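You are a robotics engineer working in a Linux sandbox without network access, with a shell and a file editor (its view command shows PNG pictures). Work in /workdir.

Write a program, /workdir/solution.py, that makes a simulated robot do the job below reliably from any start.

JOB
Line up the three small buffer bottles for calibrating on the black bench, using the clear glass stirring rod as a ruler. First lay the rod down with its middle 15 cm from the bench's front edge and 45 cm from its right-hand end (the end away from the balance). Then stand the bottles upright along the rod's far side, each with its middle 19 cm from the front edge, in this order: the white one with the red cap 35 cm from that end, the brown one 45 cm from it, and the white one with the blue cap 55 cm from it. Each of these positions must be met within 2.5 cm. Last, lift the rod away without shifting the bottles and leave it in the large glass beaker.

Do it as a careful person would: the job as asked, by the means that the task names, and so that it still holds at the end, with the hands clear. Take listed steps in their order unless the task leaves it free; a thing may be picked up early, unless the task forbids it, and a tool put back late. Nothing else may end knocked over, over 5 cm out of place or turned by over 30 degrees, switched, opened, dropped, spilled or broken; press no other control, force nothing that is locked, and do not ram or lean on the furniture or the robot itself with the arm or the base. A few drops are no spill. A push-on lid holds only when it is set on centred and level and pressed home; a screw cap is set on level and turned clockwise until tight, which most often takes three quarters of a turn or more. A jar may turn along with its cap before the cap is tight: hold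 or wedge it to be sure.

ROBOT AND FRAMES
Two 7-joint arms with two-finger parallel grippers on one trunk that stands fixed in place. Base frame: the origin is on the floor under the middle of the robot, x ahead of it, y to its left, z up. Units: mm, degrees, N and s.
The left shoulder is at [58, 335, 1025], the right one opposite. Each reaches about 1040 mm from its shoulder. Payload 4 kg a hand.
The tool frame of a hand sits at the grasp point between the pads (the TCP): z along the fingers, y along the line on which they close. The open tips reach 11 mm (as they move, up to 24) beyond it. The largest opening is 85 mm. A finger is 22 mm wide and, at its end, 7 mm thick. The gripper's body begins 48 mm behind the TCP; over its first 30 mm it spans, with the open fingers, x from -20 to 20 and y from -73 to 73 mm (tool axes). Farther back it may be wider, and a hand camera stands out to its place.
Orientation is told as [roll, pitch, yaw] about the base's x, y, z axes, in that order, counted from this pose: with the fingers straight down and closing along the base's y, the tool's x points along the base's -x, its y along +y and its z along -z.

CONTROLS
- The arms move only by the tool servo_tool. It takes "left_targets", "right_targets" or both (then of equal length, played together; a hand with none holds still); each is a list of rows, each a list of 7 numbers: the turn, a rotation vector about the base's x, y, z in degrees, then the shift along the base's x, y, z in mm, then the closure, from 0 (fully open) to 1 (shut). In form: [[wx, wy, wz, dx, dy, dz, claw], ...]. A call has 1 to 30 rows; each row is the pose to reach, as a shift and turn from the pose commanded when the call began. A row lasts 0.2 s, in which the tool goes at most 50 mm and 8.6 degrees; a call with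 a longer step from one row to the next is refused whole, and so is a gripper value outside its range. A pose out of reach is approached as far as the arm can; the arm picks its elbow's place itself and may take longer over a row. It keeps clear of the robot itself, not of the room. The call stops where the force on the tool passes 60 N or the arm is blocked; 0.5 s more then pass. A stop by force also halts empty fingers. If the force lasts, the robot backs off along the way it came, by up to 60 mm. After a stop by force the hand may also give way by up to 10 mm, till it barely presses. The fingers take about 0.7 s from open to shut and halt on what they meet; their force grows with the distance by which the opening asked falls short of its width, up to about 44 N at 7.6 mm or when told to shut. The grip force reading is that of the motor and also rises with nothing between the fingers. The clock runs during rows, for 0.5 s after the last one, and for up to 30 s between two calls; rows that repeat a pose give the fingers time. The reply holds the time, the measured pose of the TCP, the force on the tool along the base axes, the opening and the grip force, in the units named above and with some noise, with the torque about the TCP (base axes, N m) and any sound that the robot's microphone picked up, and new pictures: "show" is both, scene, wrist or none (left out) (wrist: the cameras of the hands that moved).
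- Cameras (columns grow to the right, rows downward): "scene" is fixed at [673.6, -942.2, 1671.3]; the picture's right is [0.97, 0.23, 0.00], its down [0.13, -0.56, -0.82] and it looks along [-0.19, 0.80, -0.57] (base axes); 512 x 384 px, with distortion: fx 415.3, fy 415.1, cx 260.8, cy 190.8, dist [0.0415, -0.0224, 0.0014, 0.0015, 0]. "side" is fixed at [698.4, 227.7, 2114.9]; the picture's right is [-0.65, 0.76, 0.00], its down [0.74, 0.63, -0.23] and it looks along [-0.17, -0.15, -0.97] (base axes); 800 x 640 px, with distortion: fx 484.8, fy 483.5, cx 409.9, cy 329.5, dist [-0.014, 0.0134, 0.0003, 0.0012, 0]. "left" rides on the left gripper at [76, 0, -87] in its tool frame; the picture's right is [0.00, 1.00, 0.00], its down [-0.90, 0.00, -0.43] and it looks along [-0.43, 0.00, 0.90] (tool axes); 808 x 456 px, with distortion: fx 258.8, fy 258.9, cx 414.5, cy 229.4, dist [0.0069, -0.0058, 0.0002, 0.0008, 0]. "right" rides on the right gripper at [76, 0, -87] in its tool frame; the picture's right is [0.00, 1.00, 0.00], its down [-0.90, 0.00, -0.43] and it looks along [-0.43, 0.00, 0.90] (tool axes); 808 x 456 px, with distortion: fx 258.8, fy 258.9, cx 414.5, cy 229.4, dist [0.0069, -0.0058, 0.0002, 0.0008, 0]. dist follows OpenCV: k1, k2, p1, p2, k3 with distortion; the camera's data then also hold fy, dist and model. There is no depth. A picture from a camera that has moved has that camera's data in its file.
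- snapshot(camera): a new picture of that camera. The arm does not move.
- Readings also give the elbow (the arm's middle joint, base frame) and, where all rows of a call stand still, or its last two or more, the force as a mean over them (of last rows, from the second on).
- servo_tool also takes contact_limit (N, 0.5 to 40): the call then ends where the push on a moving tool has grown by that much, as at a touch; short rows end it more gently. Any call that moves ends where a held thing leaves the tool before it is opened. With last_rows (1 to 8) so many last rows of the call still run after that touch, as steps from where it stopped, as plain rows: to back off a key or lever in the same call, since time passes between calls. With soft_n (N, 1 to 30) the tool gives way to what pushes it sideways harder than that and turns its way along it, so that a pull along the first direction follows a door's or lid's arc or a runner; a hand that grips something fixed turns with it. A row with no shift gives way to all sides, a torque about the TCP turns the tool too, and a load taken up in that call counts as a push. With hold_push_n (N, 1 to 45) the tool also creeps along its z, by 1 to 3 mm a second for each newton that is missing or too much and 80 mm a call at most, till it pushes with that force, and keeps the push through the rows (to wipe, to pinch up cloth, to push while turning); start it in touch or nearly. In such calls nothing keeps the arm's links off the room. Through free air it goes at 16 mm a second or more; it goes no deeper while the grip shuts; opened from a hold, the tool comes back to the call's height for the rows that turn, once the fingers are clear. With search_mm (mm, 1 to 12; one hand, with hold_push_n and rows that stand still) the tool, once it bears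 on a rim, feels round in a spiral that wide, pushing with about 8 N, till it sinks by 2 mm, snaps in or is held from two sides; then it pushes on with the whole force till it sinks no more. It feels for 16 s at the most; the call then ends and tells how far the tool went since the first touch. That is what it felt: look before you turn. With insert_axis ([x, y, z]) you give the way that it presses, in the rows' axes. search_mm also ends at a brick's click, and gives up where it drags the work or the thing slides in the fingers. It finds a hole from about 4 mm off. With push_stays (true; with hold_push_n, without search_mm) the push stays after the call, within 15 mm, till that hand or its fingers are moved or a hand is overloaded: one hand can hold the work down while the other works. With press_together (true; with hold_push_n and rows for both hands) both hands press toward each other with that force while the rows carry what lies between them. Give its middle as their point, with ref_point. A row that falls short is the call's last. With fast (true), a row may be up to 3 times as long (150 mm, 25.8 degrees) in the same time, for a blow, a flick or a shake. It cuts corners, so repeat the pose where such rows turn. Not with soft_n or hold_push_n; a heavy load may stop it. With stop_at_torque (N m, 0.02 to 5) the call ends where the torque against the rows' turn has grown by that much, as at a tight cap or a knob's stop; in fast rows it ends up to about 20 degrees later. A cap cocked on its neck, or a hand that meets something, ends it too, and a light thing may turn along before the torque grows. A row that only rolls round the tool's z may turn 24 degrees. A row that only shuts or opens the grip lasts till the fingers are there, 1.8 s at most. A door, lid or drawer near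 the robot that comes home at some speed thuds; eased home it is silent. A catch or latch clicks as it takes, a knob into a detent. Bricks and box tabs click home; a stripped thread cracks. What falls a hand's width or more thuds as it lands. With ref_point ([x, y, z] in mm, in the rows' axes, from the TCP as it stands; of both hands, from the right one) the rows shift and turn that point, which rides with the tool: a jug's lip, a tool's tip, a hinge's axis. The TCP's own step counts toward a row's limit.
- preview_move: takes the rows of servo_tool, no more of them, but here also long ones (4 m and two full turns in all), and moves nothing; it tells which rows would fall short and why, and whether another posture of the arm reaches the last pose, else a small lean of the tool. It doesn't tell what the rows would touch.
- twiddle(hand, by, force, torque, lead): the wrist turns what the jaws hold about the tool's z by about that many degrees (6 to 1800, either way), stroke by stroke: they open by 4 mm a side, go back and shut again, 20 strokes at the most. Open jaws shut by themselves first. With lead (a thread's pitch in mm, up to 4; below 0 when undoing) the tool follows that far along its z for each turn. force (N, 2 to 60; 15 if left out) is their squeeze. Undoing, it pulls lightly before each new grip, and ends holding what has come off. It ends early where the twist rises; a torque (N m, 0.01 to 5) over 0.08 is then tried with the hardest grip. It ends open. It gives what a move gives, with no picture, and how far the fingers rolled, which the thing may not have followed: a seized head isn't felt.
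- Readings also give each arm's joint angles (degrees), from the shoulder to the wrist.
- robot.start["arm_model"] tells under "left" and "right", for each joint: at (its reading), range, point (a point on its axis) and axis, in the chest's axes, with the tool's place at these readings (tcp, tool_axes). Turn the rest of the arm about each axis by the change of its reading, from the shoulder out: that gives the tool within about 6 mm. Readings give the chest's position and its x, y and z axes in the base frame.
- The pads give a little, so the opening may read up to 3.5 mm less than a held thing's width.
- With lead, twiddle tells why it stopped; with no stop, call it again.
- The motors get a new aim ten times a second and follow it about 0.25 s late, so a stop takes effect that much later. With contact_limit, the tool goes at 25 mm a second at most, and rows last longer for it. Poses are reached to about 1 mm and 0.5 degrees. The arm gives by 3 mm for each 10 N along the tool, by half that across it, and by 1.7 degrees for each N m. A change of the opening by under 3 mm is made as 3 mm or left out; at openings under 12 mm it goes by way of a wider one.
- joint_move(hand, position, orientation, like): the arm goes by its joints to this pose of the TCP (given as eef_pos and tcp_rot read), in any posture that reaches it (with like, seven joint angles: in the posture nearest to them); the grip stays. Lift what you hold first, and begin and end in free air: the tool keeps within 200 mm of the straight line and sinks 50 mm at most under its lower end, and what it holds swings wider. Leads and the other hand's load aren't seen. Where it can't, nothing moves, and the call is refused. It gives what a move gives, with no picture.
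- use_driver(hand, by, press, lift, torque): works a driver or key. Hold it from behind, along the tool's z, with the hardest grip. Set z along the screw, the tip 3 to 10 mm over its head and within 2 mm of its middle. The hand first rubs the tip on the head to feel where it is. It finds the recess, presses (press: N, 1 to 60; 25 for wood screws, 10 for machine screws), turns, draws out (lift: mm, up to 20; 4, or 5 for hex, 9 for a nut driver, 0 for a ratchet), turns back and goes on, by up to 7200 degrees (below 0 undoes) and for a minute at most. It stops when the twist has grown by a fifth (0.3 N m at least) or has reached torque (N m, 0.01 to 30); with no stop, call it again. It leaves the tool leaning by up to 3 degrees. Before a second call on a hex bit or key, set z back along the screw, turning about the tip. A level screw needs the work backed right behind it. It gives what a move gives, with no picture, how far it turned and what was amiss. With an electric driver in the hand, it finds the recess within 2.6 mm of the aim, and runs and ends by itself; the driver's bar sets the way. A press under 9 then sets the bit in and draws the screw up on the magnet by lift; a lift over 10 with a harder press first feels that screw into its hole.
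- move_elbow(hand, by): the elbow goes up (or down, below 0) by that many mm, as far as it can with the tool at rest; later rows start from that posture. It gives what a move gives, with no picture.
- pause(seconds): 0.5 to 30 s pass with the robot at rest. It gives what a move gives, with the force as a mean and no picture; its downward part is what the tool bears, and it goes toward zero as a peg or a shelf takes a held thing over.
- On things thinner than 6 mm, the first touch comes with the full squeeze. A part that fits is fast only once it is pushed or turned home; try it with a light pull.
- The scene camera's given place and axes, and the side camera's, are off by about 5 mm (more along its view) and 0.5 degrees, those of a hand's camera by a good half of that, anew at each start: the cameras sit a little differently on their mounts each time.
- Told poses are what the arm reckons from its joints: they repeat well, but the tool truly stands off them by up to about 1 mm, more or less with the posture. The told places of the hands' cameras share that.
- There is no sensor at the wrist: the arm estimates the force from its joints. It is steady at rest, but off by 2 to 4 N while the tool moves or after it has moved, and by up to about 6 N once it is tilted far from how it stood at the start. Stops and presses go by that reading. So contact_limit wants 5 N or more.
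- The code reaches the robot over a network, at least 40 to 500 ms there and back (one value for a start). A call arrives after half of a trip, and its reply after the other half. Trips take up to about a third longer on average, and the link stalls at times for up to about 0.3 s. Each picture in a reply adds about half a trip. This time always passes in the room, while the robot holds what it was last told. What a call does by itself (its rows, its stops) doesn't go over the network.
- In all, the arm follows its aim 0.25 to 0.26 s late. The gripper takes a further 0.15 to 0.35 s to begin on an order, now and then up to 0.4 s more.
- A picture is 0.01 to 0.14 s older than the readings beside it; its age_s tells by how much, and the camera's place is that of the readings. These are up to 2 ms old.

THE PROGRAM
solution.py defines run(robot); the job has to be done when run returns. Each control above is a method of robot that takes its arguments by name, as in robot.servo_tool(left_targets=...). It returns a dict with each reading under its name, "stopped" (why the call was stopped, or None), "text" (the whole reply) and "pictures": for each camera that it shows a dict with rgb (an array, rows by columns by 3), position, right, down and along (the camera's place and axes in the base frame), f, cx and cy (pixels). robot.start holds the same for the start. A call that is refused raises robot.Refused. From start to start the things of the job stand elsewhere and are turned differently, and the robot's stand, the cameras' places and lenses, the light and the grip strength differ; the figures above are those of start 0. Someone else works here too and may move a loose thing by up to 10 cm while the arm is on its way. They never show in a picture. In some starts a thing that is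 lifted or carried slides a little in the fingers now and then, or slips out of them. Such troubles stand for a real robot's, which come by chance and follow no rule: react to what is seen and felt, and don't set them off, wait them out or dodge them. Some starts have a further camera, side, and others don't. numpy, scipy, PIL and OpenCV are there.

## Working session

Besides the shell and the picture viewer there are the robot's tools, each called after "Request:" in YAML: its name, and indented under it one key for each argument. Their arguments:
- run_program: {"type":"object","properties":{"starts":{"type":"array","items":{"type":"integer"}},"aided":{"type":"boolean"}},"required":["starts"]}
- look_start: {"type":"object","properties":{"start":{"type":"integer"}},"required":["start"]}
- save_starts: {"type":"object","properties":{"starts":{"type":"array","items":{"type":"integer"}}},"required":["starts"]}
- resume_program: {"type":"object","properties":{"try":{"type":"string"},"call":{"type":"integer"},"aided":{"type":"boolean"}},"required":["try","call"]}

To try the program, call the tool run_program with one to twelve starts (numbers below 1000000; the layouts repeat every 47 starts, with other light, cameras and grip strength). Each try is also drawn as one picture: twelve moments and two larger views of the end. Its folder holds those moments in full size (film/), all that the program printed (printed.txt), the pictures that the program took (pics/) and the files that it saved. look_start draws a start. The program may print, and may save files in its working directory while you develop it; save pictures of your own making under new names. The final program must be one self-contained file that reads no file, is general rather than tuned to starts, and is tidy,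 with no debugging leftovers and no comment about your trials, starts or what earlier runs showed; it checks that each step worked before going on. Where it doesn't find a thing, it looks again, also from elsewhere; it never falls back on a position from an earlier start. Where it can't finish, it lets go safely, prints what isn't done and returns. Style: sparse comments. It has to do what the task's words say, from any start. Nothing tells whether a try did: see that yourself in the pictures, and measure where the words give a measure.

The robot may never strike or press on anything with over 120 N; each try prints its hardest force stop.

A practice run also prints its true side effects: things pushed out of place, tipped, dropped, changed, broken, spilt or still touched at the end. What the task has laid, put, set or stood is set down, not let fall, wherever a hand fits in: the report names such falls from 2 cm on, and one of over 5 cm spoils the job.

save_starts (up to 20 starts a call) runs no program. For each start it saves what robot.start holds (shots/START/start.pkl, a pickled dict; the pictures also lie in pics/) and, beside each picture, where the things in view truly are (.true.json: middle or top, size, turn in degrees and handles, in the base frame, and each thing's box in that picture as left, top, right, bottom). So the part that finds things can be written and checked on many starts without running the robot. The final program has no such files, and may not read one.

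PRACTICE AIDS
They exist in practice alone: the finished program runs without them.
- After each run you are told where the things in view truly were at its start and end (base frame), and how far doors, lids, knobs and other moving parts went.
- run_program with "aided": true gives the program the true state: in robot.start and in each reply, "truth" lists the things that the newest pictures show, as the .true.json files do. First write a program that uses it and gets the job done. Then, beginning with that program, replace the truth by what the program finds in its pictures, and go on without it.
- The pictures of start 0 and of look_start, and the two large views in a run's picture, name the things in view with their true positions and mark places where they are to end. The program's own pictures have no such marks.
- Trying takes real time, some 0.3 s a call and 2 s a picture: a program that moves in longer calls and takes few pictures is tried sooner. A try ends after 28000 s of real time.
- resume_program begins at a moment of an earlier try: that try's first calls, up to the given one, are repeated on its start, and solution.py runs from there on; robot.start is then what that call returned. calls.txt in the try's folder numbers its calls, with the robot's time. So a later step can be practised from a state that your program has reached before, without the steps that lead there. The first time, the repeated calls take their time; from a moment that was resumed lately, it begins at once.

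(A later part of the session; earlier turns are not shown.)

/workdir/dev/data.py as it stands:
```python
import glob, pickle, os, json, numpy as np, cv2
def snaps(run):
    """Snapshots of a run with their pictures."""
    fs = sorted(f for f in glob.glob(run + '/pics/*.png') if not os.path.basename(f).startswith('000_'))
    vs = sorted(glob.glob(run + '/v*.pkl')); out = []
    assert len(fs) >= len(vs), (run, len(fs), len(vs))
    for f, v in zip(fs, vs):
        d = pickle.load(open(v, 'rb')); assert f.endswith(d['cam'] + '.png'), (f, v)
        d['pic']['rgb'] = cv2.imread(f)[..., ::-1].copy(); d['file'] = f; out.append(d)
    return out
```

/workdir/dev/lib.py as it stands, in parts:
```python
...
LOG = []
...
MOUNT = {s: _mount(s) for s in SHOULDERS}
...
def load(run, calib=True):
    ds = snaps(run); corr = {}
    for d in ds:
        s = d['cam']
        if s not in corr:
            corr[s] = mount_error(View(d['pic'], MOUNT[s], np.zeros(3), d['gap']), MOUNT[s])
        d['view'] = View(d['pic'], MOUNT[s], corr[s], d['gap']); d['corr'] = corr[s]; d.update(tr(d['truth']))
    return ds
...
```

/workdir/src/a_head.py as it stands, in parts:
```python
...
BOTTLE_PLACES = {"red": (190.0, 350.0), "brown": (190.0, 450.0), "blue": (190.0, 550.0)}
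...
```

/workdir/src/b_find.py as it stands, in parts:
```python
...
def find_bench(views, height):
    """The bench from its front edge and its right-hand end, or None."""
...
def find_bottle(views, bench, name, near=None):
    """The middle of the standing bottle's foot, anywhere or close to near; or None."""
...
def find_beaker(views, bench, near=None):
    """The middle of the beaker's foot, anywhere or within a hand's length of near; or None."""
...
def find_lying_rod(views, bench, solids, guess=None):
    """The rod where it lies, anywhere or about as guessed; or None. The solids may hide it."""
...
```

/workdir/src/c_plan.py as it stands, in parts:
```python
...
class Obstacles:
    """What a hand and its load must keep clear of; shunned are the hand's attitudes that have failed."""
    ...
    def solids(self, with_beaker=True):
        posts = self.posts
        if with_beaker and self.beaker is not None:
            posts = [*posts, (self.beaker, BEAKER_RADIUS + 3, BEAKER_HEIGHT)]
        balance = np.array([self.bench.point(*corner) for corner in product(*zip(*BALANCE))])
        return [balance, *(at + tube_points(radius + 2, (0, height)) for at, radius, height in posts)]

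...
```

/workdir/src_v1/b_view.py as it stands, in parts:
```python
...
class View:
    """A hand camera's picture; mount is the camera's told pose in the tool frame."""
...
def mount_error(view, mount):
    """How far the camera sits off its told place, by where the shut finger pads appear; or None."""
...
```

```bash
cd /workdir && cat src/d_arm.py src/e_job.py
```

```text
# ---------------------------------------------------------------- motion

class Arm:
    def __init__(self, robot, side):
        self.robot, self.side, self.reading = robot, side, robot.start
        self.outward = np.sign(SHOULDERS[side][1])
        self.opening = self.gap
        self.trail = []  # where the hand has been since it took hold of something
        camera = camera_pose(robot.start["pictures"][side])
        self.mount = Pose(to_tool(self.pose, camera.p), self.pose.R.T @ camera.R)
        self.mount_error = None

    @property
    def pose(self):
        angles = Rotation.from_euler("xyz", self.reading[self.side + "_tcp_rot"], degrees=True)
        return Pose(np.array(self.reading[self.side + "_eef_pos"]), angles.as_matrix() @ np.diag([-1, 1, -1]))

    @property
    def gap(self):
        return self.reading[self.side + "_finger_gap"]

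    def play(self, poses, **options):
        """Runs through the poses, one to a row; tells why it was stopped, if it was."""
        claw = float(np.clip(1 - self.opening / FULL_GAP, 0, 1))
        for first in range(0, len(poses), 30):
            now = self.pose
            rows = [[*map(float, (*turn_between(now.R, q.R), *(q.p - now.p))), claw] for q in poses[first:first + 30]]
            try:
                self.reading = self.robot.servo_tool(**{self.side + "_targets": rows}, **options)
            except self.robot.Refused as refusal:
                raise Setback(f"a move was refused: {refusal}")
            if self.reading["stopped"]:
                return self.reading["stopped"]

    def go(self, *path, step=40.0, **options):
        for pose in path:
            if self.trail:
                self.trail.append(self.pose)
            for _ in range(2):
                stopped = self.play(between(self.pose, pose, step, min(7.0, step / 4), ease=True), **options)
                if stopped:
                    raise Setback(stopped)
                if np.linalg.norm(self.pose.p - pose.p) < 5 and np.linalg.norm(turn_between(self.pose.R, pose.R)) < 4:
                    break
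            else:
                raise Setback(f"the {self.side} hand fell short of its aim")

    def feel(self, pose, force=6.0, step=1.5):
        """Creeps towards the pose; tells whether something firm stopped the hand on the way."""
        for _ in range(5):
            start = self.pose
            if not self.play(between(start, pose, step, 2.0), contact_limit=force):
                return False
            if np.linalg.norm(self.pose.p - start.p) < 1.5:
                break
        return True

    def grip(self, opening):
        self.opening = opening
        self.play([self.pose])

    def let_go(self, opening):
        self.grip(opening)
        self.trail = []

    def set_down(self, pose, opening):
        self.go(shifted(pose, 14 * Z), step=6.0)
        self.feel(shifted(pose, -4 * Z))
        self.let_go(opening)

    def carry(self, path, opening):
        self.go(path[0], step=8.0)
        self.go(*path[1:-1], step=12.0)
        self.set_down(path[-1], opening)

    def withdraw(self, bench_height):
        """Puts back what the hand still holds, or else lowers it, and brings the hand up clear of the bench."""
        trail, self.trail = self.trail, []
        if trail and self.gap > 3:
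            try:
                self.go(*trail[:1:-1], step=20.0)
                self.set_down(trail[0], self.gap + 15)
            except Setback:
                with suppress(Setback):
                    self.feel(Pose(flat(self.pose.p) + trail[0].p[2] * Z, self.pose.R), step=5.0)
        up = 0 if bench_height is None else bench_height + 200 - self.pose.p[2]
        if up > 0:
            with suppress(Setback):
                if self.opening < 1:
                    self.grip(self.gap + 15)
                self.go(*(drawn_in(self.side, shifted(self.pose, h * Z), -X) for h in (up / 3, up)), step=15.0)

    def look(self):
        picture = self.robot.snapshot(camera=self.side)["pictures"][self.side]
        if self.mount_error is None and self.gap < 1:
            self.mount_error = mount_error(View(picture, self.mount, np.zeros(3), self.gap), self.mount)
        return View(picture, self.mount, np.zeros(3) if self.mount_error is None else self.mount_error, self.gap)

    def hover(self, x, y, z):
        """Takes the shut hand to a place on its own side, with the camera over the bench."""
        self.unwind()
        self.opening = 0.0
        self.go(Pose(np.array([x, y * self.outward, z], float), aim(0, 36)))

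    def unwind(self):
        """Turns the camera to the far side, the way that brings the last joint off its end."""
        model = self.robot.start["arm_model"][self.side]
        way = -np.sign(self.reading[self.side + "_joint angles"][6] * model["axis"][6][2])
        if self.pose.R[0, 0] < -0.5:
            self.go(Pose(np.array([470.0, 430.0 * self.outward, 1190.0]), turn(Z, 90 * way) @ self.pose.R))

    def park(self):
        self.hover(390, 540, 1200)


# ---------------------------------------------------------------- the job

class Job:
    def __init__(self, robot):
        self.arms = {side: Arm(robot, side) for side in SHOULDERS}
        self.busy = self.arms["right"]
        self.bench = self.felt_height = self.rod = self.beaker = None
        self.bottles, self.stood = {}, {}
        self.mishaps = []  # the busy hand's attitude at each setback since a step last worked
        self.lined_up = self.rod_at_beaker = self.stowed = False

    def obstacles(self, without=None):
        bottles = {name: foot for name, foot in self.bottles.items() if name != without}
        return Obstacles(self.bench, bottles, self.beaker, self.rod_at_beaker, self.mishaps[1:])

    def arms_in_turn(self):
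        """The arm that reaches farther across comes first, so that it gets out of the other's way."""
        return sorted(self.arms.values(), key=lambda arm: arm.pose.p[1] * arm.outward)

    def employ(self, side):
        self.busy = self.arms[side]
        for arm in self.arms.values():
            if arm is not self.busy:
                arm.park()
        return self.busy

    def survey(self):
        """Finds everything anew, looking from more and more places until all of it has been seen."""
        views = []
        for count, lookout in enumerate(LOOKOUTS, 1):
            for arm in self.arms_in_turn():
                arm.hover(*lookout)
            views += [arm.look() for arm in self.arms.values()]
            if self.bench is None:
                height = self.felt_height or find_bench_height(views[-2:])
                self.bench = height and find_bench(views, height)
            if self.bench is not None and self.locate(views) and count >= len(self.mishaps):
                return
        if self.bench is None:
            raise Setback("the bench was not found")

    def locate(self, views):
        self.bottles = {}
        for name in BOTTLE_PLACES:
            foot = find_bottle(views, self.bench, name)
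            if foot is not None:
                stood = self.stood.get(name, foot)
                self.bottles[name] = stood if apart(stood, foot) < 12 else foot
        beaker = find_beaker(views, self.bench)
        if beaker is not None:
            self.beaker = beaker
        room = self.obstacles()
        self.stowed = self.rod_at_beaker and rod_stands_in(views, self.beaker, room.solids(with_beaker=False))
        self.rod = None if self.stowed else find_lying_rod(views, self.bench, room.solids())
        self.rod_at_beaker = self.rod_at_beaker and self.rod is None
        return len(self.bottles) == 3 and beaker is not None and (self.stowed or self.rod is not None)

    def feel_bench(self):
        """Takes the bench's height by a light touch at a free spot; its edges are then to be found anew."""
        arm, room = self.employ("right"), self.obstacles()
        spots = [Pose(self.bench.point(depth, length, finger_tip(0)), aim(0, 0))
                 for depth, length in product((50, 90), (150, 250, 350, 450))]

        def space(pose):
            to_rod = np.hypot(*(rod_points(self.rod) - pose.p).T[:2]).min() if self.rod else np.inf
            return min(room.clearance(to_base(pose, hand_points(0.0))), to_rod, 60.0)

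        spot = max(spots, key=space)
        arm.go(shifted(spot, 180 * Z), shifted(spot, 25 * Z))
        touched = arm.feel(shifted(spot, -25 * Z))
        height = arm.pose.p[2] - finger_tip(0)
        arm.go(shifted(spot, 180 * Z))
        self.bench, self.rod, self.bottles = None, None, {}
        if not touched:
            raise Setback("the bench top was not where it was seen")
        self.felt_height = height
        return True

    def rod_goal(self, nearer=FINGER_ROOM):
        return Rod(self.bench.point(ROD_PLACE[0] - nearer, ROD_PLACE[1], ROD_RADIUS), self.bench.along)

    def rod_lies_at(self, goal):
        return apart(self.rod.middle, goal.middle) < 12 and abs(self.rod.axis @ self.bench.inward) < 0.05

    def bottles_to_stand(self):
        return [name for name, place in BOTTLE_PLACES.items()
                if name not in self.bottles or apart(self.bottles[name], self.bench.point(*place)) > 8]

    def ruler_wanted(self):
        return not self.lined_up and (self.rod is None or not self.rod_lies_at(self.rod_goal()))

    def watch_rod(self, arm, slack):
        """The rod's line as the hand sees it now, provided that the rod has stayed where it was."""
        seen = find_lying_rod([arm.look()], self.bench, self.obstacles().solids(), self.rod)
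        if seen is not None:
            along = (self.rod.middle - seen.middle) @ seen.axis
            seen = Rod(seen.middle + along * seen.axis, seen.axis)
            if abs(along) < 20 and apart(seen.middle, self.rod.middle) < slack:
                return seen
        raise Setback("the rod is not where it was")

    def watch_bottle(self, arm, name, slack):
        seen = find_bottle([arm.look()], self.bench, name, near=self.bottles[name])
        if seen is None or apart(seen, self.bottles[name]) > slack:
            raise Setback(f"the {name} bottle is not where it was")
        return seen

    def take_rod(self, plan):
        arm = self.employ(plan.side)
        arm.opening = ROD_GAP
        arm.go(*rod_approach(arm.side, rod_grasp(self.rod, plan.hold), self.bench)[:2])
        self.rod = self.watch_rod(arm, 10)
        grasp = rod_grasp(self.rod, plan.hold)
        _, look, near = rod_approach(arm.side, grasp, self.bench)
        arm.go(look, step=15.0)
        arm.go(near, step=5.0, contact_limit=10)
        self.watch_rod(arm, 4.5)
        rise = 6.5 * abs(grasp.R[2, 1])  # the lower finger lifts by this as it closes
        arm.feel(shifted(grasp, -3 * Z))
        if arm.pose.p[2] > grasp.p[2] + rise + 3:
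            raise Setback("a finger came down on the rod")
        arm.play([Pose(flat(grasp.p) + (arm.pose.p[2] - rise - 0.8) * Z, grasp.R)])
        self.watch_rod(arm, 6)
        arm.grip(0.0)
        if not 3 < arm.gap < 10:
            raise Setback("the fingers missed the rod")
        arm.trail = [arm.pose]
        return arm, grasp

    def rake_rod(self, goal):
        """Rolls a rod that can't be pinched where it lies a little nearer with the finger tips."""
        rake = plan_rake(self.obstacles(), self.rod, goal)
        if rake is None:
            return False
        arm = self.employ(rake.side)
        arm.opening = rake.gap
        arm.go(*rake_path(self.rod, rake)[:2], step=25.0)
        high, _, behind, end = rake_path(self.watch_rod(arm, 10), rake)
        arm.go(behind, step=5.0, contact_limit=10)
        arm.feel(end, force=10.0, step=4.0)
        arm.go(shifted(arm.pose, 6 * self.bench.inward + 25 * Z), high, step=15.0)
        return True

    def lay_rod(self, goal):
        if self.rod is None or self.rod_lies_at(goal):
            return False
        plan = plan_rod_move(self.obstacles(), self.rod, goal)
        if plan is None:
            return self.rake_rod(goal)
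        arm, _ = self.take_rod(plan)
        arm.carry(plan.carry, ROD_GAP)
        high, *low = rod_approach(arm.side, plan.carry[-1], self.bench)
        arm.go(*low[::-1], step=12.0)
        arm.go(high)
        return True

    def stand_bottle(self, name):
        if name not in self.bottles:
            return False
        goal = self.bench.point(*BOTTLE_PLACES[name])
        plan = plan_bottle_move(self.obstacles(without=name), self.bottles[name], goal)
        if plan is None:
            return False
        arm = self.employ(plan.side)
        arm.opening = CAP_GAP
        arm.go(cap_approach(cap_grasp(self.bottles[name], *plan.hold))[0])
        self.bottles[name] = self.watch_bottle(arm, name, 18)
        _, near, grasp = cap_approach(cap_grasp(self.bottles[name], *plan.hold))
        arm.go(near, step=15.0)
        self.watch_bottle(arm, name, 12)
        arm.go(grasp, step=5.0, contact_limit=10)
        self.watch_bottle(arm, name, 12)
        arm.grip(0.0)
        if abs(arm.gap + 1 - 2 * CAP_RADIUS[name]) > 4:
            raise Setback(f"the fingers missed the {name} bottle's cap")
        arm.trail = [arm.pose]
        arm.carry([shifted(grasp, BOTTLE_LIFT * Z), *plan.carry[1:]], CAP_GAP)
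        self.stood[name] = goal
        arm.go(*cap_approach(plan.carry[-1])[1::-1], step=15.0)
        return True

    def stow_rod(self):
        if self.rod is None or self.beaker is None:
            return False
        plan = plan_rod_stow(self.obstacles(), self.rod)
        if plan is None:
            return self.lay_rod(self.rod_goal(nearer=50))
        arm, grasp = self.take_rod(plan)
        held = Rod(to_tool(grasp, self.rod.middle), plan.hold.end * self.rod.axis @ grasp.R)
        arm.go(plan.carry[0], step=6.0)
        arm.go(*plan.carry[1:], step=20.0)
        above, inside = self.aim_at_beaker(arm, held)
        self.rod_at_beaker = True
        arm.go(above, step=20.0)
        arm.trail.append(arm.pose)
        arm.feel(inside, force=8.0, step=5.0)
        if arm.pose.p[2] > inside.p[2] + 30:
            raise Setback("the rod did not go down into the beaker")
        arm.let_go(30.0)
        arm.go(shifted(arm.pose, 15 * Z - 60 * inside.R[:, 2]), step=12.0)
        arm.go(shifted(arm.pose, 70 * Z - 30 * flat(inside.R[:, 2])))
        return True

    def aim_at_beaker(self, arm, held):
        """Takes the held rod to where the hand sees the beaker; gives the poses above and in it."""
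        for _ in range(3):
            way = plan_insertion(self.obstacles(), arm.side, arm.pose, held)[1]
            if way is None:
                break
            arm.go(beaker_poses(self.beaker, held, *way)[0], step=25.0)
            expected, seen = self.beaker, find_beaker([arm.look()], self.bench, near=self.beaker)
            if seen is None:
                break
            self.beaker = seen
            if apart(seen, expected) < 10:
                return beaker_poses(seen, held, *way)[1:]
        raise Setback("there is no clear way into the beaker")

    def undone(self):
        """What is still to do, in order."""
        bottles = [f"standing the {name} bottle in its place" for name in self.bottles_to_stand()]
        self.lined_up = self.lined_up or not bottles
        return (["laying the rod down as a ruler"] * self.ruler_wanted() + bottles
                + ["leaving the rod in the beaker"] * (not self.stowed))

    def advance(self):
        """Takes the next step; tells whether there was a way to. A bottle that is hemmed in waits for the others."""
        if self.felt_height is None:
            return self.feel_bench()
        if self.ruler_wanted():
            return self.lay_rod(self.rod_goal())
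        if self.bottles_to_stand():
            return any(map(self.stand_bottle, self.bottles_to_stand()))
        return self.stow_rod()

    def work(self):
        """Looks, takes a step and looks again, until all is seen to be done or nothing helps."""
        for rounds_left in range(24, -1, -1):
            try:
                self.survey()
                undone = self.undone()
                if not undone or not rounds_left or len(self.mishaps) > 7:
                    break
                if not self.advance():
                    raise Setback(f"no way was found of {undone[0]}")
                self.mishaps = []
            except Setback as setback:
                print("Trying again:", setback)
                self.mishaps.append(self.busy.pose.R)
                self.busy.withdraw(self.felt_height)
        for arm in self.arms_in_turn():
            with suppress(Setback):
                arm.park()
        for words in self.undone():
            print("Not done:", words)


def run(robot):
    Job(robot).work()
```

```bash
cd /workdir && cat src/b_view.py src/b_find.py
```

```text
# ---------------------------------------------------------------- pictures

def blur(image, sigma):
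    return cv2.GaussianBlur(image, (0, 0), sigma)


def grid(origin, a, b, span_a, span_b, pitch):
    """Points on a plane: rows step along a, columns along b."""
    s, t = (np.arange(lo, hi + pitch / 2, pitch) for lo, hi in (span_a, span_b))
    return origin + s[:, None, None] * a + t[None, :, None] * b


def ramp(values, lo, hi):
    return np.clip((values - lo) / (hi - lo), 0, 1)


def peak(scores):
    return np.unravel_index(np.nanargmax(scores), scores.shape)


def camera_pose(picture):
    return Pose(np.array(picture["position"]), np.column_stack([picture[k] for k in ("right", "down", "along")]))


class View:
    """A hand camera's picture; mount is the camera's told pose in the tool frame."""

    def __init__(self, picture, mount, correction, gap):
        self.picture, told = picture, camera_pose(picture)
        R = told.R @ mount.R.T
        self.tool = Pose(told.p - R @ mount.p, R)
        self.camera = shifted(told, R @ correction)
        rgb = blur(picture["rgb"].astype(np.float32), 0.6) + 4
        self.rgb = rgb / np.median(rgb / rgb.mean(2, keepdims=True), axis=(0, 1))
        self.shade = np.log(self.rgb.mean(2))
        self.free = 1 - self.silhouette([to_base(self.tool, part) for part in finger_parts(round(gap))], 4)
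        slope = sum(cv2.Sobel(np.log(self.rgb), -1, *way, scale=1 / 8) ** 2 for way in ((0, 1), (1, 0))).mean(2)
        self.edges = self.free * slope / (slope + 9 * np.median(slope))

    def project(self, points):
        x, y, z = np.moveaxis(to_tool(self.camera, points), -1, 0)
        x, y = (np.clip(c / np.maximum(z, 1e-3), -2.2, 2.2) for c in (x, y))
        k1, k2, p1, p2, k3 = self.picture.get("dist", np.zeros(5))
        r2 = x * x + y * y
        capped = np.minimum(r2, 3.5)
        gain = 1 + capped * (k1 + capped * (k2 + capped * k3))
        u = x * gain + 2 * p1 * x * y + p2 * (r2 + 2 * x * x)
        v = y * gain + 2 * p2 * x * y + p1 * (r2 + 2 * y * y)
        f = self.picture["f"]
        return np.stack([u * f + self.picture["cx"], v * self.picture.get("fy", f) + self.picture["cy"]], -1)

    def sample(self, points, *images):
        """Each image's values where the points (rows by columns by 3) appear; 0 outside it."""
        pixels = self.project(points).astype(np.float32)
        return [cv2.remap(image, pixels, None, cv2.INTER_LINEAR) for image in images]

    def detail(self, points):
        """How densely the pixels cover a level plane at the points; 1 within 400 mm below the camera."""
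        away = self.camera.p - points
        return np.minimum(400 ** 2 * np.abs(away[..., 2]) / np.linalg.norm(away, axis=-1) ** 3, 1).astype(np.float32)

    def silhouette(self, solids, margin=0):
        """1 where any of the convex solids, each given by its points, appears."""
        mask = np.zeros(self.shade.shape, np.uint8)
        for points in solids:
            cv2.fillConvexPoly(mask, cv2.convexHull(np.round(self.project(points)).astype(np.int32)), 1)
        return cv2.dilate(mask, np.ones((2 * margin + 1,) * 2, np.uint8)).astype(np.float32)

    def clear_of(self, solids):
        return self.free * (1 - self.silhouette(solids, 2))


def mount_error(view, mount):
    """How far the camera sits off its told place, by where the shut finger pads appear; or None."""
    tip, pitch, slack = 21.7, 0.25, 14
    model = grid(11 * X, Z, Y, (tip - 26, tip + 7), (-11, 11), pitch)
    y, z = np.abs(model[..., 1]), model[..., 2]
    pattern = np.select([z > tip, y < 0.6, y < 6.2, z > tip - 10.2], [0.75, 0.3, 1.0, 0.75], 0.0)
    field = grid(11 * X, Z, Y, (tip - 26 - slack, tip + 7 + slack), (-11 - slack, 11 + slack), pitch)
    seen, = view.sample(to_base(view.tool, field), view.shade)
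    match = cv2.matchTemplate(seen, blur(pattern.astype(np.float32), 1.5), cv2.TM_CCOEFF_NORMED)
    dz, dy = np.array(peak(match)) * pitch - slack
    pad, offset = 11 * X + (tip - 8) * Z, dz * Z + dy * Y
    sight = unit(pad - mount.p)
    return (offset @ sight) * sight - offset if match.max() > 0.7 else None


# ---------------------------------------------------------------- finding things

def find_bench_height(views):
    """The height at which two views of the mottled top agree, or None."""
    heights, scores = np.arange(650.0, 1000.0, 3.0), []
    for height in heights:
        patch = grid(height * Z, X, Y, (600, 920), (-160, 160), 3.0)
        shades = [view.sample(patch, view.shade)[0] for view in views]
        a, b = (np.clip(blur(shade, 1) - blur(shade, 6), -0.1, 0.1) for shade in shades)
        scores.append(cv2.matchTemplate(a, b[3:-3], cv2.TM_CCOEFF_NORMED).max())
    LOG.append(("height", max(scores)))  #DEV
    return heights[np.argmax(scores)] if max(scores) > 0.3 else None


def edge_points(view, height, inward, across, span, extent):
    """Where the light floor gives way to the dark top, going inward."""
    points = grid(height * Z, inward, across, span, extent, 1.5)
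    light, free = view.sample(points, np.exp(view.shade), view.free)

    def mean(image, lo, hi):
        return np.mean([np.roll(image, -k, 0) for k in range(lo, hi + 1)], 0)

    step = mean(light, -2, -1) - mean(light, 1, 2)
    darker = mean(light, -4, -2) > 1.5 * np.maximum(mean(light, 2, 4), mean(light, 20, 45))
    step *= darker & (mean(free, -4, 4) > 0.99)
    step[:4] = step[-45:] = 0
    rows, columns = step.argmax(0), np.arange(step.shape[1])
    return points[rows, columns][step[rows, columns] > 0]


def fit_edge(points, inward, across):
    """A point on the straight edge that most of the points lie on and its inward normal, or None."""
    best = points[:0]
    for angle in np.arange(-15, 15.1, 0.5):
        depths = points @ turn(Z, angle) @ inward
        best = max([best, *(points[np.abs(depths - d) < 3] for d in depths[::20])], key=len)
    if len(best) < 60:
        return None
    slope = np.polyfit(best @ across, best @ inward, 1)[0]
    return best.mean(0), unit(inward - slope * across)


def find_bench(views, height):
    """The bench from its front edge and its right-hand end, or None."""
    fronts = [edge_points(view, height, X, Y, (400, 800), view.camera.p[1] + np.array([-330, 330])) for view in views]
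    ends = [edge_points(view, height, Y, X, (-750, -150), (450, 950)) for view in views if view.camera.p[1] < 0]
    front, end = fit_edge(np.vstack(fronts), X, Y), fit_edge(np.vstack(ends), Y, X)
    if front is None or end is None:
        return None
    (on_front, inward), on_end = front, end[0]
    return Bench(on_end - ((on_end - on_front) @ inward) * inward, inward)


def search_area(bench, pitch, near=None, reach=0.0):
    """Places on the bench top: all of the working part, or those within reach of a place."""
    if near is None:
        return grid(bench.corner, bench.inward, bench.along, (-60, BENCH_DEPTH + 40), (-60, WORK_LENGTH + 60), pitch)
    return grid(flat(near) + bench.height * Z, bench.inward, bench.along, (-reach, reach), (-reach, reach), pitch)


def spread(image, kernel):
    return cv2.filter2D(image.astype(np.float32), -1, kernel.astype(np.float32), borderType=cv2.BORDER_CONSTANT)


def offsets(radius, pitch):
    ticks = np.arange(-int(radius / pitch) - 3, int(radius / pitch) + 4) * pitch
    return ticks[:, None] + 1j * ticks


def circle_fit(views, places, circles, width=1.2):
    """For each place, how well level circles (height, radius) round it follow the edges that are seen."""
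    pitch = np.linalg.norm(places[0, 1] - places[0, 0])
    total = seen = 0
    for view, (height, radius) in product(views, circles):
        points = places + height * Z
        shade, edges, free = view.sample(points, view.shade, view.edges, view.free)
        weight = view.detail(points)
        grain = weight * edges * np.exp(2j * np.arctan2(cv2.Sobel(shade, -1, 1, 0), cv2.Sobel(shade, -1, 0, 1)))
        out = offsets(radius + 2 * width, pitch)
        ring = np.exp(-0.5 * ((np.abs(out) - radius) / max(width, 0.7 * pitch)) ** 2)
        radial = ring / ring.sum() * np.exp(2j * np.angle(out))
        total = total + spread(grain.real, radial.real) + spread(grain.imag, radial.imag)
        seen = seen + spread(weight * free, ring / ring.sum())
    return total / np.maximum(seen, 0.8 * len(circles))


def disc_fit(views, places, discs):
    """For each place, how far level discs (height, radius, an image for each view) round it are filled."""
    pitch = np.linalg.norm(places[0, 1] - places[0, 0])
    total = seen = 0
    for (k, view), (height, radius, images) in product(enumerate(views), discs):
        points = places + height * Z
        image, free = view.sample(points, images[k], view.free)
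        disc = ramp(np.abs(offsets(radius, pitch)), radius + pitch / 2, radius - pitch / 2)
        weight = free * view.detail(points)
        total = total + spread(weight * image, disc / disc.sum())
        seen = seen + spread(weight, disc / disc.sum())
    return np.maximum(total, 0) / np.maximum(seen, 0.4 * len(discs))


def lightness(view, bench):
    """Each pixel's log brightness over that of the bare bench."""
    shade, free = view.sample(search_area(bench, 10.0)[8:-8, 8:-8], view.shade, view.free)
    return view.shade - np.float32(np.percentile(shade[free > 0.9], 40))


def bottle_colours(view, bench, name):
    """How much each pixel looks like the bottle's cap, its shoulder and its body."""
    light = lightness(view, bench)
    red, blue = (np.log(view.rgb[..., k] / view.rgb[..., 1]) for k in (0, 2))
    white = ramp(light, 0.65, 1.0)
    if name == "brown":
        brown = ramp(red, 0.12, 0.35) * ramp(blue, -0.06, -0.18) * ramp(light, 0.7, 0.3)
        black = ramp(light, 0.1, -0.35)
        glass = np.maximum(brown, 0.5 * black)
        return black * (1 - 0.5 * brown), glass, np.maximum(glass, 0.8 * white)
    caps = {"red": ramp(red, 0.55, 0.95) * ramp(blue, -0.45, -0.3) * ramp(light, -0.3, 0.1),
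            "blue": ramp(blue - red, 0.55, 1.0)}
    body = np.maximum.reduce([white, *caps.values()])
    return caps[name], body, body


def find_bottle(views, bench, name, near=None):
    """The middle of the standing bottle's foot, anywhere or close to near; or None."""
    cap, shoulder, body = zip(*(bottle_colours(view, bench, name) for view in views))
    top = [(BOTTLE_HEIGHT, CAP_RADIUS[name]), (CAP_FOOT, CAP_RADIUS[name])]
    parts = ([(*disc, cap) for disc in top],
             [(BODY_HEIGHT, BOTTLE_RADIUS - 2, shoulder)],
             [(height, BOTTLE_RADIUS - 2, body) for height in (4, 45)])
    enough = 0.7 if near is None else 0.45  # close up, the cap shines and hides the rest
    for pitch in (2.5, 0.6) if near is None else (0.6,):
        places = search_area(bench, pitch, near, 50)
        filled = np.prod([disc_fit(views, places, discs) for discs in parts], 0) ** (1 / 3)
        outline = circle_fit(views, places, [top[0], *top, (BODY_HEIGHT, BOTTLE_RADIUS)])
        best = peak((filled + outline) * ~bench.under_balance(places))
        near = places[best]
    LOG.append((name, filled[best], outline[best]))  #DEV
    return near if filled[best] > enough and outline[best] > 0.14 else None


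def find_beaker(views, bench, near=None):
    """The middle of the beaker's foot, anywhere or within a hand's length of near; or None."""
    places = search_area(bench, 1.5, near, 180)
    scores = (2 * circle_fit(views, places, [(BEAKER_HEIGHT, BEAKER_RADIUS + 1)], 1.4)
              + circle_fit(views, places, [(BEAKER_FLOOR, BEAKER_RADIUS - 3)], 1.4)) / 3
    foot = places[peak(scores)]
    rival = scores[np.linalg.norm(places - foot, axis=-1) > 35].max()
    LOG.append(("beaker", scores.max(), rival))  #DEV
    return foot if scores.max() > max(0.17, 1.2 * rival) else None


def ridge(middle, one_side, other_side):
    """How much a strip looks like the rod, which is a little lighter than what lies beside it."""
    return np.clip(middle - np.maximum(one_side, other_side), -0.05, 0.2) - 0.03


def find_lying_rod(views, bench, solids, guess=None):
    """The rod where it lies, anywhere or about as guessed; or None. The solids may hide it."""
    clear = [view.clear_of(solids) for view in views]
    lights = [lightness(view, bench) for view in views]

    def best_line(middle, reach, pitch, azimuths, pull=0.0):
        points = search_area(bench, pitch, middle, reach) + ROD_RADIUS * Z
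        depth, length, _ = np.moveaxis(bench.local(points), -1, 0)
        on_top = (depth > 2) & (depth < BENCH_DEPTH) & (length > 2)
        band, flank, centre = 2 * int(2.5 / pitch) + 1, round(6.5 / pitch), (len(points) - 1) / 2
        planes = []
        for view, light, mask in zip(views, lights, clear):
            light, free = view.sample(points, light, mask)
            sheen = blur(light * free, 8 / pitch) / (blur(free, 8 / pitch) + 1e-3)
            weight = (free > 0.99) * on_top * ramp(sheen, 1.1, 0.6) * view.detail(points)
            planes.append(np.dstack([light - sheen, weight]))
        away = pull * np.linalg.norm(flat(points - middle), axis=-1)
        best = -np.inf, None
        for azimuth in azimuths:
            warp = cv2.getRotationMatrix2D((centre, centre), azimuth - heading(bench.along), 1.0)
            total = 0
            for plane in planes:
                turned = cv2.warpAffine(plane, warp, away.shape, flags=cv2.WARP_INVERSE_MAP | cv2.INTER_LINEAR)
                light = cv2.blur(turned[..., 0], (int(8 / pitch) | 1, band))
                weight = cv2.erode(turned[..., 1], np.ones((2 * flank + band, 1)))
                total = total + weight * ridge(light, np.roll(light, flank, 0), np.roll(light, -flank, 0))
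            scores = cv2.blur(total, (int(ROD_LENGTH / pitch) | 1, 1), borderType=cv2.BORDER_CONSTANT) - away
            row, column = peak(scores)
            if scores[row, column] > best[0]:
                along, inward = (warp @ (column, row, 1) - centre) * pitch
                place = points.mean((0, 1)) + inward * bench.inward + along * bench.along
                best = scores[row, column], Rod(place, level(azimuth))
        return best

    if guess is None:
        guess = best_line(bench.point(BENCH_DEPTH / 2, WORK_LENGTH / 2), 570, 2.0, np.arange(0, 180, 2))[1]
    score, rod = best_line(guess.middle, 160, 0.5, heading(guess.axis) + np.arange(-3, 3.1, 0.25), pull=1e-4)
    LOG.append(("rod", score))  #DEV
    return rod if score > 0.025 else None


def rod_stands_in(views, beaker, solids):
    """Whether a rod is seen leaning in the beaker and standing out of it."""
    ways = np.array(list(product(range(0, 360, 3), range(-48, 49, 4))), float)
    feet = beaker + (BEAKER_RADIUS - 8) * level(ways[:, 0]) + (BEAKER_FLOOR + ROD_RADIUS) * Z
    rests = beaker - (BEAKER_RADIUS - 4) * level(ways.sum(1)) + BEAKER_HEIGHT * Z
    axes = unit(rests - feet)[:, None]
    points = feet[:, None] + np.linspace(0.45, 0.98, 40)[:, None] * ROD_LENGTH * axes
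    best = 0.0
    for view in views:
        side = unit(np.cross(axes, points - view.camera.p))
        clear = view.clear_of(solids)
        strips = [view.sample(points + off * side, view.shade, clear) for off in (-1.5, 1.5, -7, 7)]
        (a, b, left, right), free = [s[0] for s in strips], np.min([s[1] for s in strips], 0)
        best = max(best, (free * ridge((a + b) / 2, left, right)).mean(1).max())
    LOG.append(("stands", best))  #DEV
    return best > 0.06
```

```bash
cd /workdir && cat dev/lib.py; ls dev; ls runs/021_start166/pics | head -40; cat runs/021_start166/pics/007_left.json; sed -n 1,40p runs/021_start166/calls.txt | tr '\n' ';'
```

```text
import sys, json, glob, time, os, pickle
sys.path.insert(0,'/workdir/dev'); sys.path.insert(0,'/workdir')
from data import snaps; from mont import mont
for _f in ('a_head','b_view','b_find','c_plan'):
    if os.path.exists(f'/workdir/src/{_f}.py'): exec(compile(open(f'/workdir/src/{_f}.py').read(), _f, 'exec'), globals())
LOG = []
def second(sc,r):
    sc=sc.copy(); i,j=peak(sc); sc[max(0,i-r):i+r,max(0,j-r):j+r]=-1; return sc.max()
np.set_printoptions(precision=1,suppress=True,linewidth=200)
_st = pickle.load(open('/workdir/shots/0/start.pkl','rb'))
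def _mount(side):
    R = Rotation.from_euler('xyz', _st[side+'_tcp_rot'], degrees=True).as_matrix() @ np.diag([-1,1,-1]); P = Pose(np.array(_st[side+'_eef_pos']), R)
    c = camera_pose(_st['pictures'][side]); return Pose(to_tool(P, c.p), R.T @ c.R)
MOUNT = {s: _mount(s) for s in SHOULDERS}
def tr(T):
    b=T['bench']['top']; bench=Bench(np.array([b[0]-230,b[1]-500,835.]),X)
    f=lambda n:np.array([*T[n]['centre'][:2],835.]) if n in T else None
    return dict(bench=bench,bottles={k:f(k) for k in BOTTLE_PLACES},beaker=f('beaker'),rod=Rod(np.array(T['rod']['centre'],float)+(0,0,.5),level(T['rod']['yaw'])))
def load(run, calib=True):
    ds = snaps(run); corr = {}
    for d in ds:
        s = d['cam']
        if s not in corr:
            corr[s] = mount_error(View(d['pic'], MOUNT[s], np.zeros(3), d['gap']), MOUNT[s])
        d['view'] = View(d['pic'], MOUNT[s], corr[s], d['gap']); d['corr'] = corr[s]; d.update(tr(d['truth']))
    return ds
def show(a, lo=None, hi=None):
    a = np.nan_to_num(np.asarray(a, np.float32)); lo = a.min() if lo is None else lo; hi = a.max() if hi is None else hi
    g = np.clip((a-lo)/(hi-lo+1e-9)*255,0,255).astype(np.uint8)
    return cv2.cvtColor(g, cv2.COLOR_GRAY2BGR) if g.ndim == 2 else g[..., ::-1].copy()
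RUNS = lambda p: sorted(glob.glob('/workdir/runs/'+p))
aided.py
base.py
check.py
collect.py
data.py
e1.py
e2.py
e3.py
e4.py
e5.py
ed.py
exp_force.py
exp_rake.py
exp_roll.py
geo.py
harness.py
lib.py
slides.py
stats.py
tail.py
tmoved.py
tplan.py
000_left.json
000_left.png
000_right.json
000_right.png
000_scene.json
000_scene.png
000_side.json
000_side.png
007_left.json
007_left.png
008_right.json
008_right.png
020_left.json
020_left.png
021_right.json
021_right.png
025_left.json
025_left.png
026_right.json
026_right.png
030_left.json
030_left.png
031_right.json
031_right.png
035_left.json
035_left.png
036_right.json
036_right.png
040_left.json
040_left.png
041_right.json
041_right.png
045_left.json
045_left.png
046_right.json
046_right.png
050_left.json
050_left.png
051_right.json
051_right.png
{"position": [590.6, 229.5, 1306.6], "right": [-0.0003, -1.0, -0.0019], "down": [-0.9826, 0.0007, -0.186], "along": [0.186, 0.0018, -0.9826], "f": 258.8, "cx": 414.5, "cy": 229.4, "fy": 258.9, "dist": [0.0069, -0.0058, 0.0002, 0.0008, 0], "model": "radial", "age_s": 0.023}1 3.5 s servo_tool;2 8.1 s servo_tool;3 11.8 s servo_tool;4 15.6 s servo_tool;5 16.0 s snapshot;6 16.6 s snapshot;7 23.0 s servo_tool;8 26.0 s servo_tool;9 27.9 s servo_tool;10 33.7 s servo_tool;11 35.3 s servo_tool;12 37.6 s servo_tool;13 39.8 s servo_tool;14 43.6 s servo_tool;15 43.9 s snapshot;16 44.4 s snapshot;17 49.4 s servo_tool;18 52.2 s servo_tool;19 52.5 s snapshot;20 53.0 s snapshot;21 61.8 s servo_tool;22 64.3 s servo_tool;23 64.6 s snapshot;24 65.2 s snapshot;25 75.6 s servo_tool;26 78.6 s servo_tool;27 79.0 s snapshot;28 79.5 s snapshot;29 92.6 s servo_tool;30 95.6 s servo_tool;31 96.0 s snapshot;32 96.6 s snapshot;33 112.3 s servo_tool;34 114.9 s servo_tool;35 115.3 s snapshot;36 115.9 s snapshot;37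 120.3 s servo_tool;38 123.1 s servo_tool;39 123.4 s snapshot;40 124.0 s snapshot;
```

```bash
cd /workdir && cat > dev/raw.py <<'EOF'
import sys
sys.path.insert(0,'/workdir/dev')
from lib import *
import lib
from PIL import Image
def raw(run):
    out=[]
    for f in sorted(glob.glob(run+'/pics/*_left.png')+glob.glob(run+'/pics/*_right.png')):
        n=os.path.basename(f)
        if n.startswith('000'): continue
        pic=json.load(open(f[:-4]+'.json')); pic['rgb']=np.array(Image.open(f).convert('RGB'))
        out.append((n[:-4], n[4:-4], pic))
    return out
def views_of(run, gap=0):
    R=raw(run); corr={}; V=[]
    for n,s,pic in R:
        if s not in corr: corr[s]=mount_error(View(pic,MOUNT[s],np.zeros(3),0),MOUNT[s])
        V.append((n,s,pic))
    return V,corr
def mk(v,corr,gap=0):
    n,s,pic=v
    return View(pic,MOUNT[s],corr[s] if corr[s] is not None else np.zeros(3),gap)
EOF
cat > /tmp/t166.py <<'EOF'
import sys; sys.path.insert(0,'/workdir/dev')
from raw import *
V,corr=views_of('/workdir/runs/021_start166'); print(corr)
vs=[mk(v,corr) for v in V[2:12]]
bench=find_bench(vs[:2],835.0); print(bench.corner,bench.inward)
for k in (2,4,6,8,10):
    views=vs[:k]; lib.LOG.clear()
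    bs={n:find_bottle(views,bench,n) for n in BOTTLE_PLACES}
    bk=find_beaker(views,bench)
    room=Obstacles(bench,{n:f for n,f in bs.items() if f is not None},bk)
    rod=find_lying_rod(views,bench,room.solids())
    print(k,bs,bk,rod,[(l[0],*np.round(l[1:],3).tolist()) for l in lib.LOG])
cv2.imwrite('/tmp/a.png',np.vstack([V[2][2]['rgb'],V[3][2]['rgb']])[...,::-1])
EOF
python /tmp/t166.py
```

```text
{'left': array([-2. , -0.3, -1.3]), 'right': array([-1.4, -0.3, -0.9])}
[ 536.9 -447.7  835. ] [1. 0. 0.]
2 {'red': array([ 854.7, -247.7,  835. ]), 'brown': array([861.5, -79.6, 835. ]), 'blue': array([882. , 214.2, 835. ])} [652.  267.9 835. ] Rod(middle=array([ 729.7, -210. ,  838.5]), axis=array([0., 1., 0.])) [('red', 0.9559999704360962, 0.527999997138977), ('brown', 0.8679999709129333, 0.3499999940395355), ('blue', 0.9539999961853027, 0.4350000023841858), ('beaker', 0.4269999861717224, 0.14000000059604645), ('rod', 0.15)]
4 {'red': array([ 854.1, -245.8,  835. ]), 'brown': array([861.5, -78.3, 835. ]), 'blue': array([881.4, 212.9, 835. ])} [652.  266.4 835. ] Rod(middle=array([ 729.2, -207.5,  838.5]), axis=array([-0.,  1.,  0.])) [('red', 0.9580000042915344, 0.5080000162124634), ('brown', 0.8600000143051147, 0.2800000011920929), ('blue', 0.9290000200271606, 0.46000000834465027), ('beaker', 0.3790000081062317, 0.1550000011920929), ('rod', 0.255)]
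6 {'red': array([ 854.1, -245.2,  835. ]), 'brown': array([861.5, -77.7, 835. ]), 'blue': array([881.4, 212.9, 835. ])} [652.  266.4 835. ] Rod(middle=array([ 729.2, -208. ,  838.5]), axis=array([0., 1., 0.])) [('red', 0.9549999833106995, 0.503000020980835), ('brown', 0.8629999756813049, 0.27900001406669617), ('blue', 0.9259999990463257, 0.44699999690055847), ('beaker', 0.3700000047683716, 0.16200000047683716), ('rod', 0.348)]
8 {'red': array([ 854.7, -245.8,  835. ]), 'brown': array([861.5, -79. , 835. ]), 'blue': array([882. , 212.9, 835. ])} [652.  267.9 835. ] Rod(middle=array([ 729.2, -208.5,  838.5]), axis=array([0., 1., 0.])) [('red', 0.9539999961853027, 0.4909999966621399), ('brown', 0.8679999709129333, 0.2770000100135803), ('blue', 0.9300000071525574, 0.4309999942779541), ('beaker', 0.3619999885559082, 0.15700000524520874), ('rod', 0.478)]
10 {'red': array([ 854.1, -247.1,  835. ]), 'brown': array([861.5, -79.6, 835. ]), 'blue': array([881.4, 213.6, 835. ])} [650.5 267.9 835. ] Rod(middle=array([ 729.2, -209. ,  838.5]), axis=array([0., 1., 0.])) [('red', 0.9470000267028809, 0.4620000123977661), ('brown', 0.8550000190734863, 0.2879999876022339), ('blue', 0.9380000233650208, 0.41499999165534973), ('beaker', 0.3449999988079071, 0.14300000667572021), ('rod', 0.609)]
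```

View /tmp/a.png

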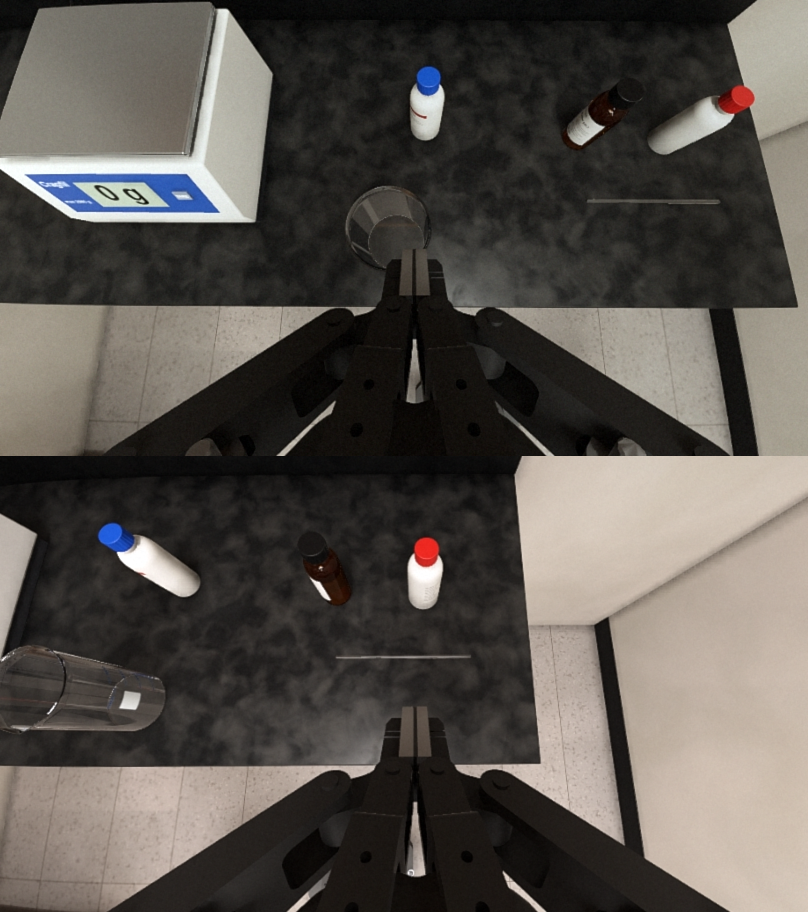

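```bash
cd /workdir && cp solution.py /workdir/dev/final_v1.py && cat dev/harness.py dev/check.py build.sh && ./build.sh
```

```text
# ======== development harness
import pickle as _pk, time as _time
_NAMES = {'acid buffer bottle': 'red', 'neutral buffer bottle': 'brown', 'alkaline buffer bottle': 'blue', 'stirring rod': 'rod', 'large beaker': 'beaker', 'balance bench top': 'bench'}
class _Spy:
    def __init__(s, robot):
        s.r = robot; s.start = robot.start; s.Refused = robot.Refused; s.truth = {}; s.last = dict(robot.start); s.n = 0; s.calls = 0
        s.log = open('log.txt', 'w'); s.see(robot.start); s.tag = ''
    def see(s, rep):
        s.last.update(rep); s.seen = set()
        for t in rep.get('truth') or []:
            if t['name'] in _NAMES:
                k = _NAMES[t['name']]; o = s.truth.get(k)
                if o and k != 'bench' and (np.abs(np.subtract(o['centre'], t['centre'])).max() > 1 or (k != 'rod' and abs(o['tilt'] - t['tilt']) > 1)):
                    print('      ~', k, o['centre'], '->', t['centre'], t['yaw'], t['tilt'], t['foot_top_z'], file=s.log, flush=True)
                s.truth[k] = t; s.seen.add(k)
    def __getattr__(s, name):
        def call(**kw):
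            import inspect
            who = [f.function for f in inspect.stack()[1:7] if f.function not in ('play', 'go', 'call', 'run', 'work', 'next_step', '<module>', '_run_code', '_run_module_as_main')]
            rep = getattr(s.r, name)(**kw); s.see(rep); s.calls += 1
            if name == 'snapshot':
                h = kw['camera']; s.n += 1
                d = dict(pic=rep['pictures'][h], cam=h, truth=dict(s.truth), seen=s.seen, who=who, n=s.n)
                if h in ('left', 'right'): d.update(pos=s.last[h + '_eef_pos'], rot=s.last[h + '_tcp_rot'], gap=s.last[h + '_finger_gap'])
                d['pic'] = dict(d['pic'], rgb=None); d['call'] = s.calls
                _pk.dump(d, open(f'v{s.n:03d}.pkl', 'wb'))
                print(s.calls, 'snap', s.n, h, who[1:3], file=s.log, flush=True)
            elif name != 'preview_move':
                h = kw.get('hand') or ('left' if 'left_targets' in kw else 'right'); l = s.last
                print(s.calls, l['clock'], h[0], who[:2], l[h + '_eef_pos'], l[h + '_tcp_rot'], 'F', l[h + '_force'], 'gap', l[h + '_finger_gap'], 'q', [round(a) for a in l[h + '_joint angles']], (rep['stopped'] or '')[:110], [x for x in rep['text'].split('\n') if 'sound' in x or 'heard' in x], file=s.log, flush=True)
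            else: print(s.calls, 'preview', rep['text'], file=s.log, flush=True)
            return rep
        return call

LOG = []
def second(sc, r):
    sc = sc.copy(); i, j = peak(sc); sc[max(0, i - r):i + r, max(0, j - r):j + r] = -1; return sc.max()
np.set_printoptions(precision=1, suppress=True, linewidth=200)
def _note(*a):
    s = ' '.join('/'.join(x if isinstance(x, str) else f'{x:.2f}' for x in l) for l in LOG); LOG.clear()
    print('      #', *a, '|', s, file=_SPY[0].log, flush=True)
_SPY = []
def _wrap(fn, key):
    def f(*a, **k):
        out = fn(*a, **k); n = key or a[2]; T = _SPY[0].truth.get(n)
        p = out if out is None or n != 'rod' else out[0]
        e = None if p is None else (p[:2] - T['centre'][:2]) if T else p[:2]
        _note(n, len(a[0]), 'err', e, *( [round(heading(out.axis), 1)] if out is not None and n == 'rod' else []))
        return out
    return f
find_bottle, find_beaker, find_lying_rod = _wrap(find_bottle, None), _wrap(find_beaker, 'beaker'), _wrap(find_lying_rod, 'rod')
_fb = find_bench
def find_bench(views, h):
    b = _fb(views, h); T = _SPY[0].truth.get('bench')
    _note('bench', b and (b.point(190, 450) - ((T['top'][0] - 40, T['top'][1] - 50, 835) if T else 0))); return b
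_rs = rod_stands_in
def rod_stands_in(*a):
    r = _rs(*a); _note('stands', r); return r
_si = Setback.__init__
def _init(self, msg): _si(self, msg); _note('SETBACK', msg)
Setback.__init__ = _init
_run = run
def run(robot):
    _SPY.append(_Spy(robot)); _run(_SPY[0])
#!/bin/bash
cd /workdir
F="src/a_head.py src/b_view.py src/b_find.py src/c_plan.py src/d_arm.py src/e_job.py"
if [ "$1" = final ]; then cat $F | grep -v '#DEV$' > solution.py; else cat $F dev/harness.py dev/check.py > solution.py; fi
python3 -c "import ast;ast.parse(open('/workdir/solution.py').read())"
```

Request:
run_program:
  starts: [166,160]
  aided: true

```text
start 166: the program ran to its end; ended at 332 s after 140 calls; force stops 0; side effects: none; picture: runs/022_start166/film.png
truly, at the start (base frame, mm): stirring rod middle [727.0, -212.0, 838.0], turned 90.0 degrees; balance bench top top [760.0, 50.0, 835.0], turned 0.0 degrees; acid buffer bottle middle [850.0, -250.0, 900.0], turned 0.0 degrees; neutral buffer bottle middle [858.0, -84.0, 900.0], turned 166.0 degrees; alkaline buffer bottle middle [878.0, 211.0, 900.0], turned 179.0 degrees; large beaker middle [649.0, 264.0, 908.0], turned 12.0 degrees
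truly, at the end (base frame, mm): stirring rod middle [657.0, 285.0, 942.0], turned 71.0 degrees; balance bench top top [760.0, 50.0, 835.0], turned 0.0 degrees; acid buffer bottle middle [724.0, -100.0, 900.0], turned 13.0 degrees; neutral buffer bottle middle [724.0, -1.0, 900.0], turned 176.0 degrees; alkaline buffer bottle middle [723.0, 103.0, 900.0], turned 169.0 degrees; large beaker middle [649.0, 264.0, 908.0], turned 12.0 degrees; bench balance tare key middle [703.0, 571.0, 939.0], slid to -0.0 (shut 0.0, open 2.0)
truly, parts that move: bench balance tare key slides from 0 (shut) to 2 (open) mm: -0 at the start, -0 to -0 on the way, -0 at the end; spares drawer slides from 0 (shut) to 350 (open) mm: 0 at the start, 0 to 0 on the way, 0 at the end
Trying again: the rod is not where it was

start 160: the program ran to its end; ended at 1344 s after 556 calls; force stops 0; side effects: none; picture: runs/022_start160/film.png
truly, at the start (base frame, mm): stirring rod middle [709.0, -268.0, 838.0], turned 90.0 degrees; balance bench top top [760.0, 50.0, 835.0], turned 0.0 degrees; acid buffer bottle middle [856.0, -260.0, 900.0], turned 146.0 degrees; neutral buffer bottle middle [879.0, -133.0, 900.0], turned -60.0 degrees; alkaline buffer bottle middle [867.0, 221.0, 900.0], turned 99.0 degrees; large beaker middle [916.0, 375.0, 908.0], turned -161.0 degrees
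truly, at the end (base frame, mm): stirring rod middle [632.0, -17.0, 838.0], turned 85.0 degrees; balance bench top top [760.0, 50.0, 835.0], turned 0.0 degrees; acid buffer bottle middle [726.0, -102.0, 900.0], turned 160.0 degrees; neutral buffer bottle middle [724.0, -5.0, 900.0], turned -48.0 degrees; alkaline buffer bottle middle [723.0, 100.0, 900.0], turned 88.0 degrees; large beaker middle [916.0, 375.0, 908.0], turned -161.0 degrees; bench balance tare key middle [703.0, 571.0, 939.0], slid to -0.0 (shut 0.0, open 2.0)
truly, parts that move: bench balance tare key slides from 0 (shut) to 2 (open) mm: -0 at the start, -0 to -0 on the way, -0 at the end; spares drawer slides from 0 (shut) to 350 (open) mm: 0 at the start, 0 to 0 on the way, 0 at the end
Trying again: the right hand fell short of its aim
Trying again: the right hand fell short of its aim
Trying again: the right hand fell short of its aim
Trying again: the right hand fell short of its aim
Trying again: stopped in row 5 (right hand): the held thing left the tool; the commanded pose is now the measured one
Trying again: stopped in row 5 (left hand): the held thing left the tool; the commanded pose is now the measured one
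Trying again: the left hand fell short of its aim
Trying again: the left hand fell short of its aim
Trying again: the left hand fell short of its aim
Trying again: the left hand fell short of its aim
Trying again: the left hand fell short of its aim
Trying again: stopped in row 5 (left hand): the held thing left the tool; the commanded pose is now the measured one
Trying again: the left hand fell short of its aim
Not done: leaving the rod in the beaker
```

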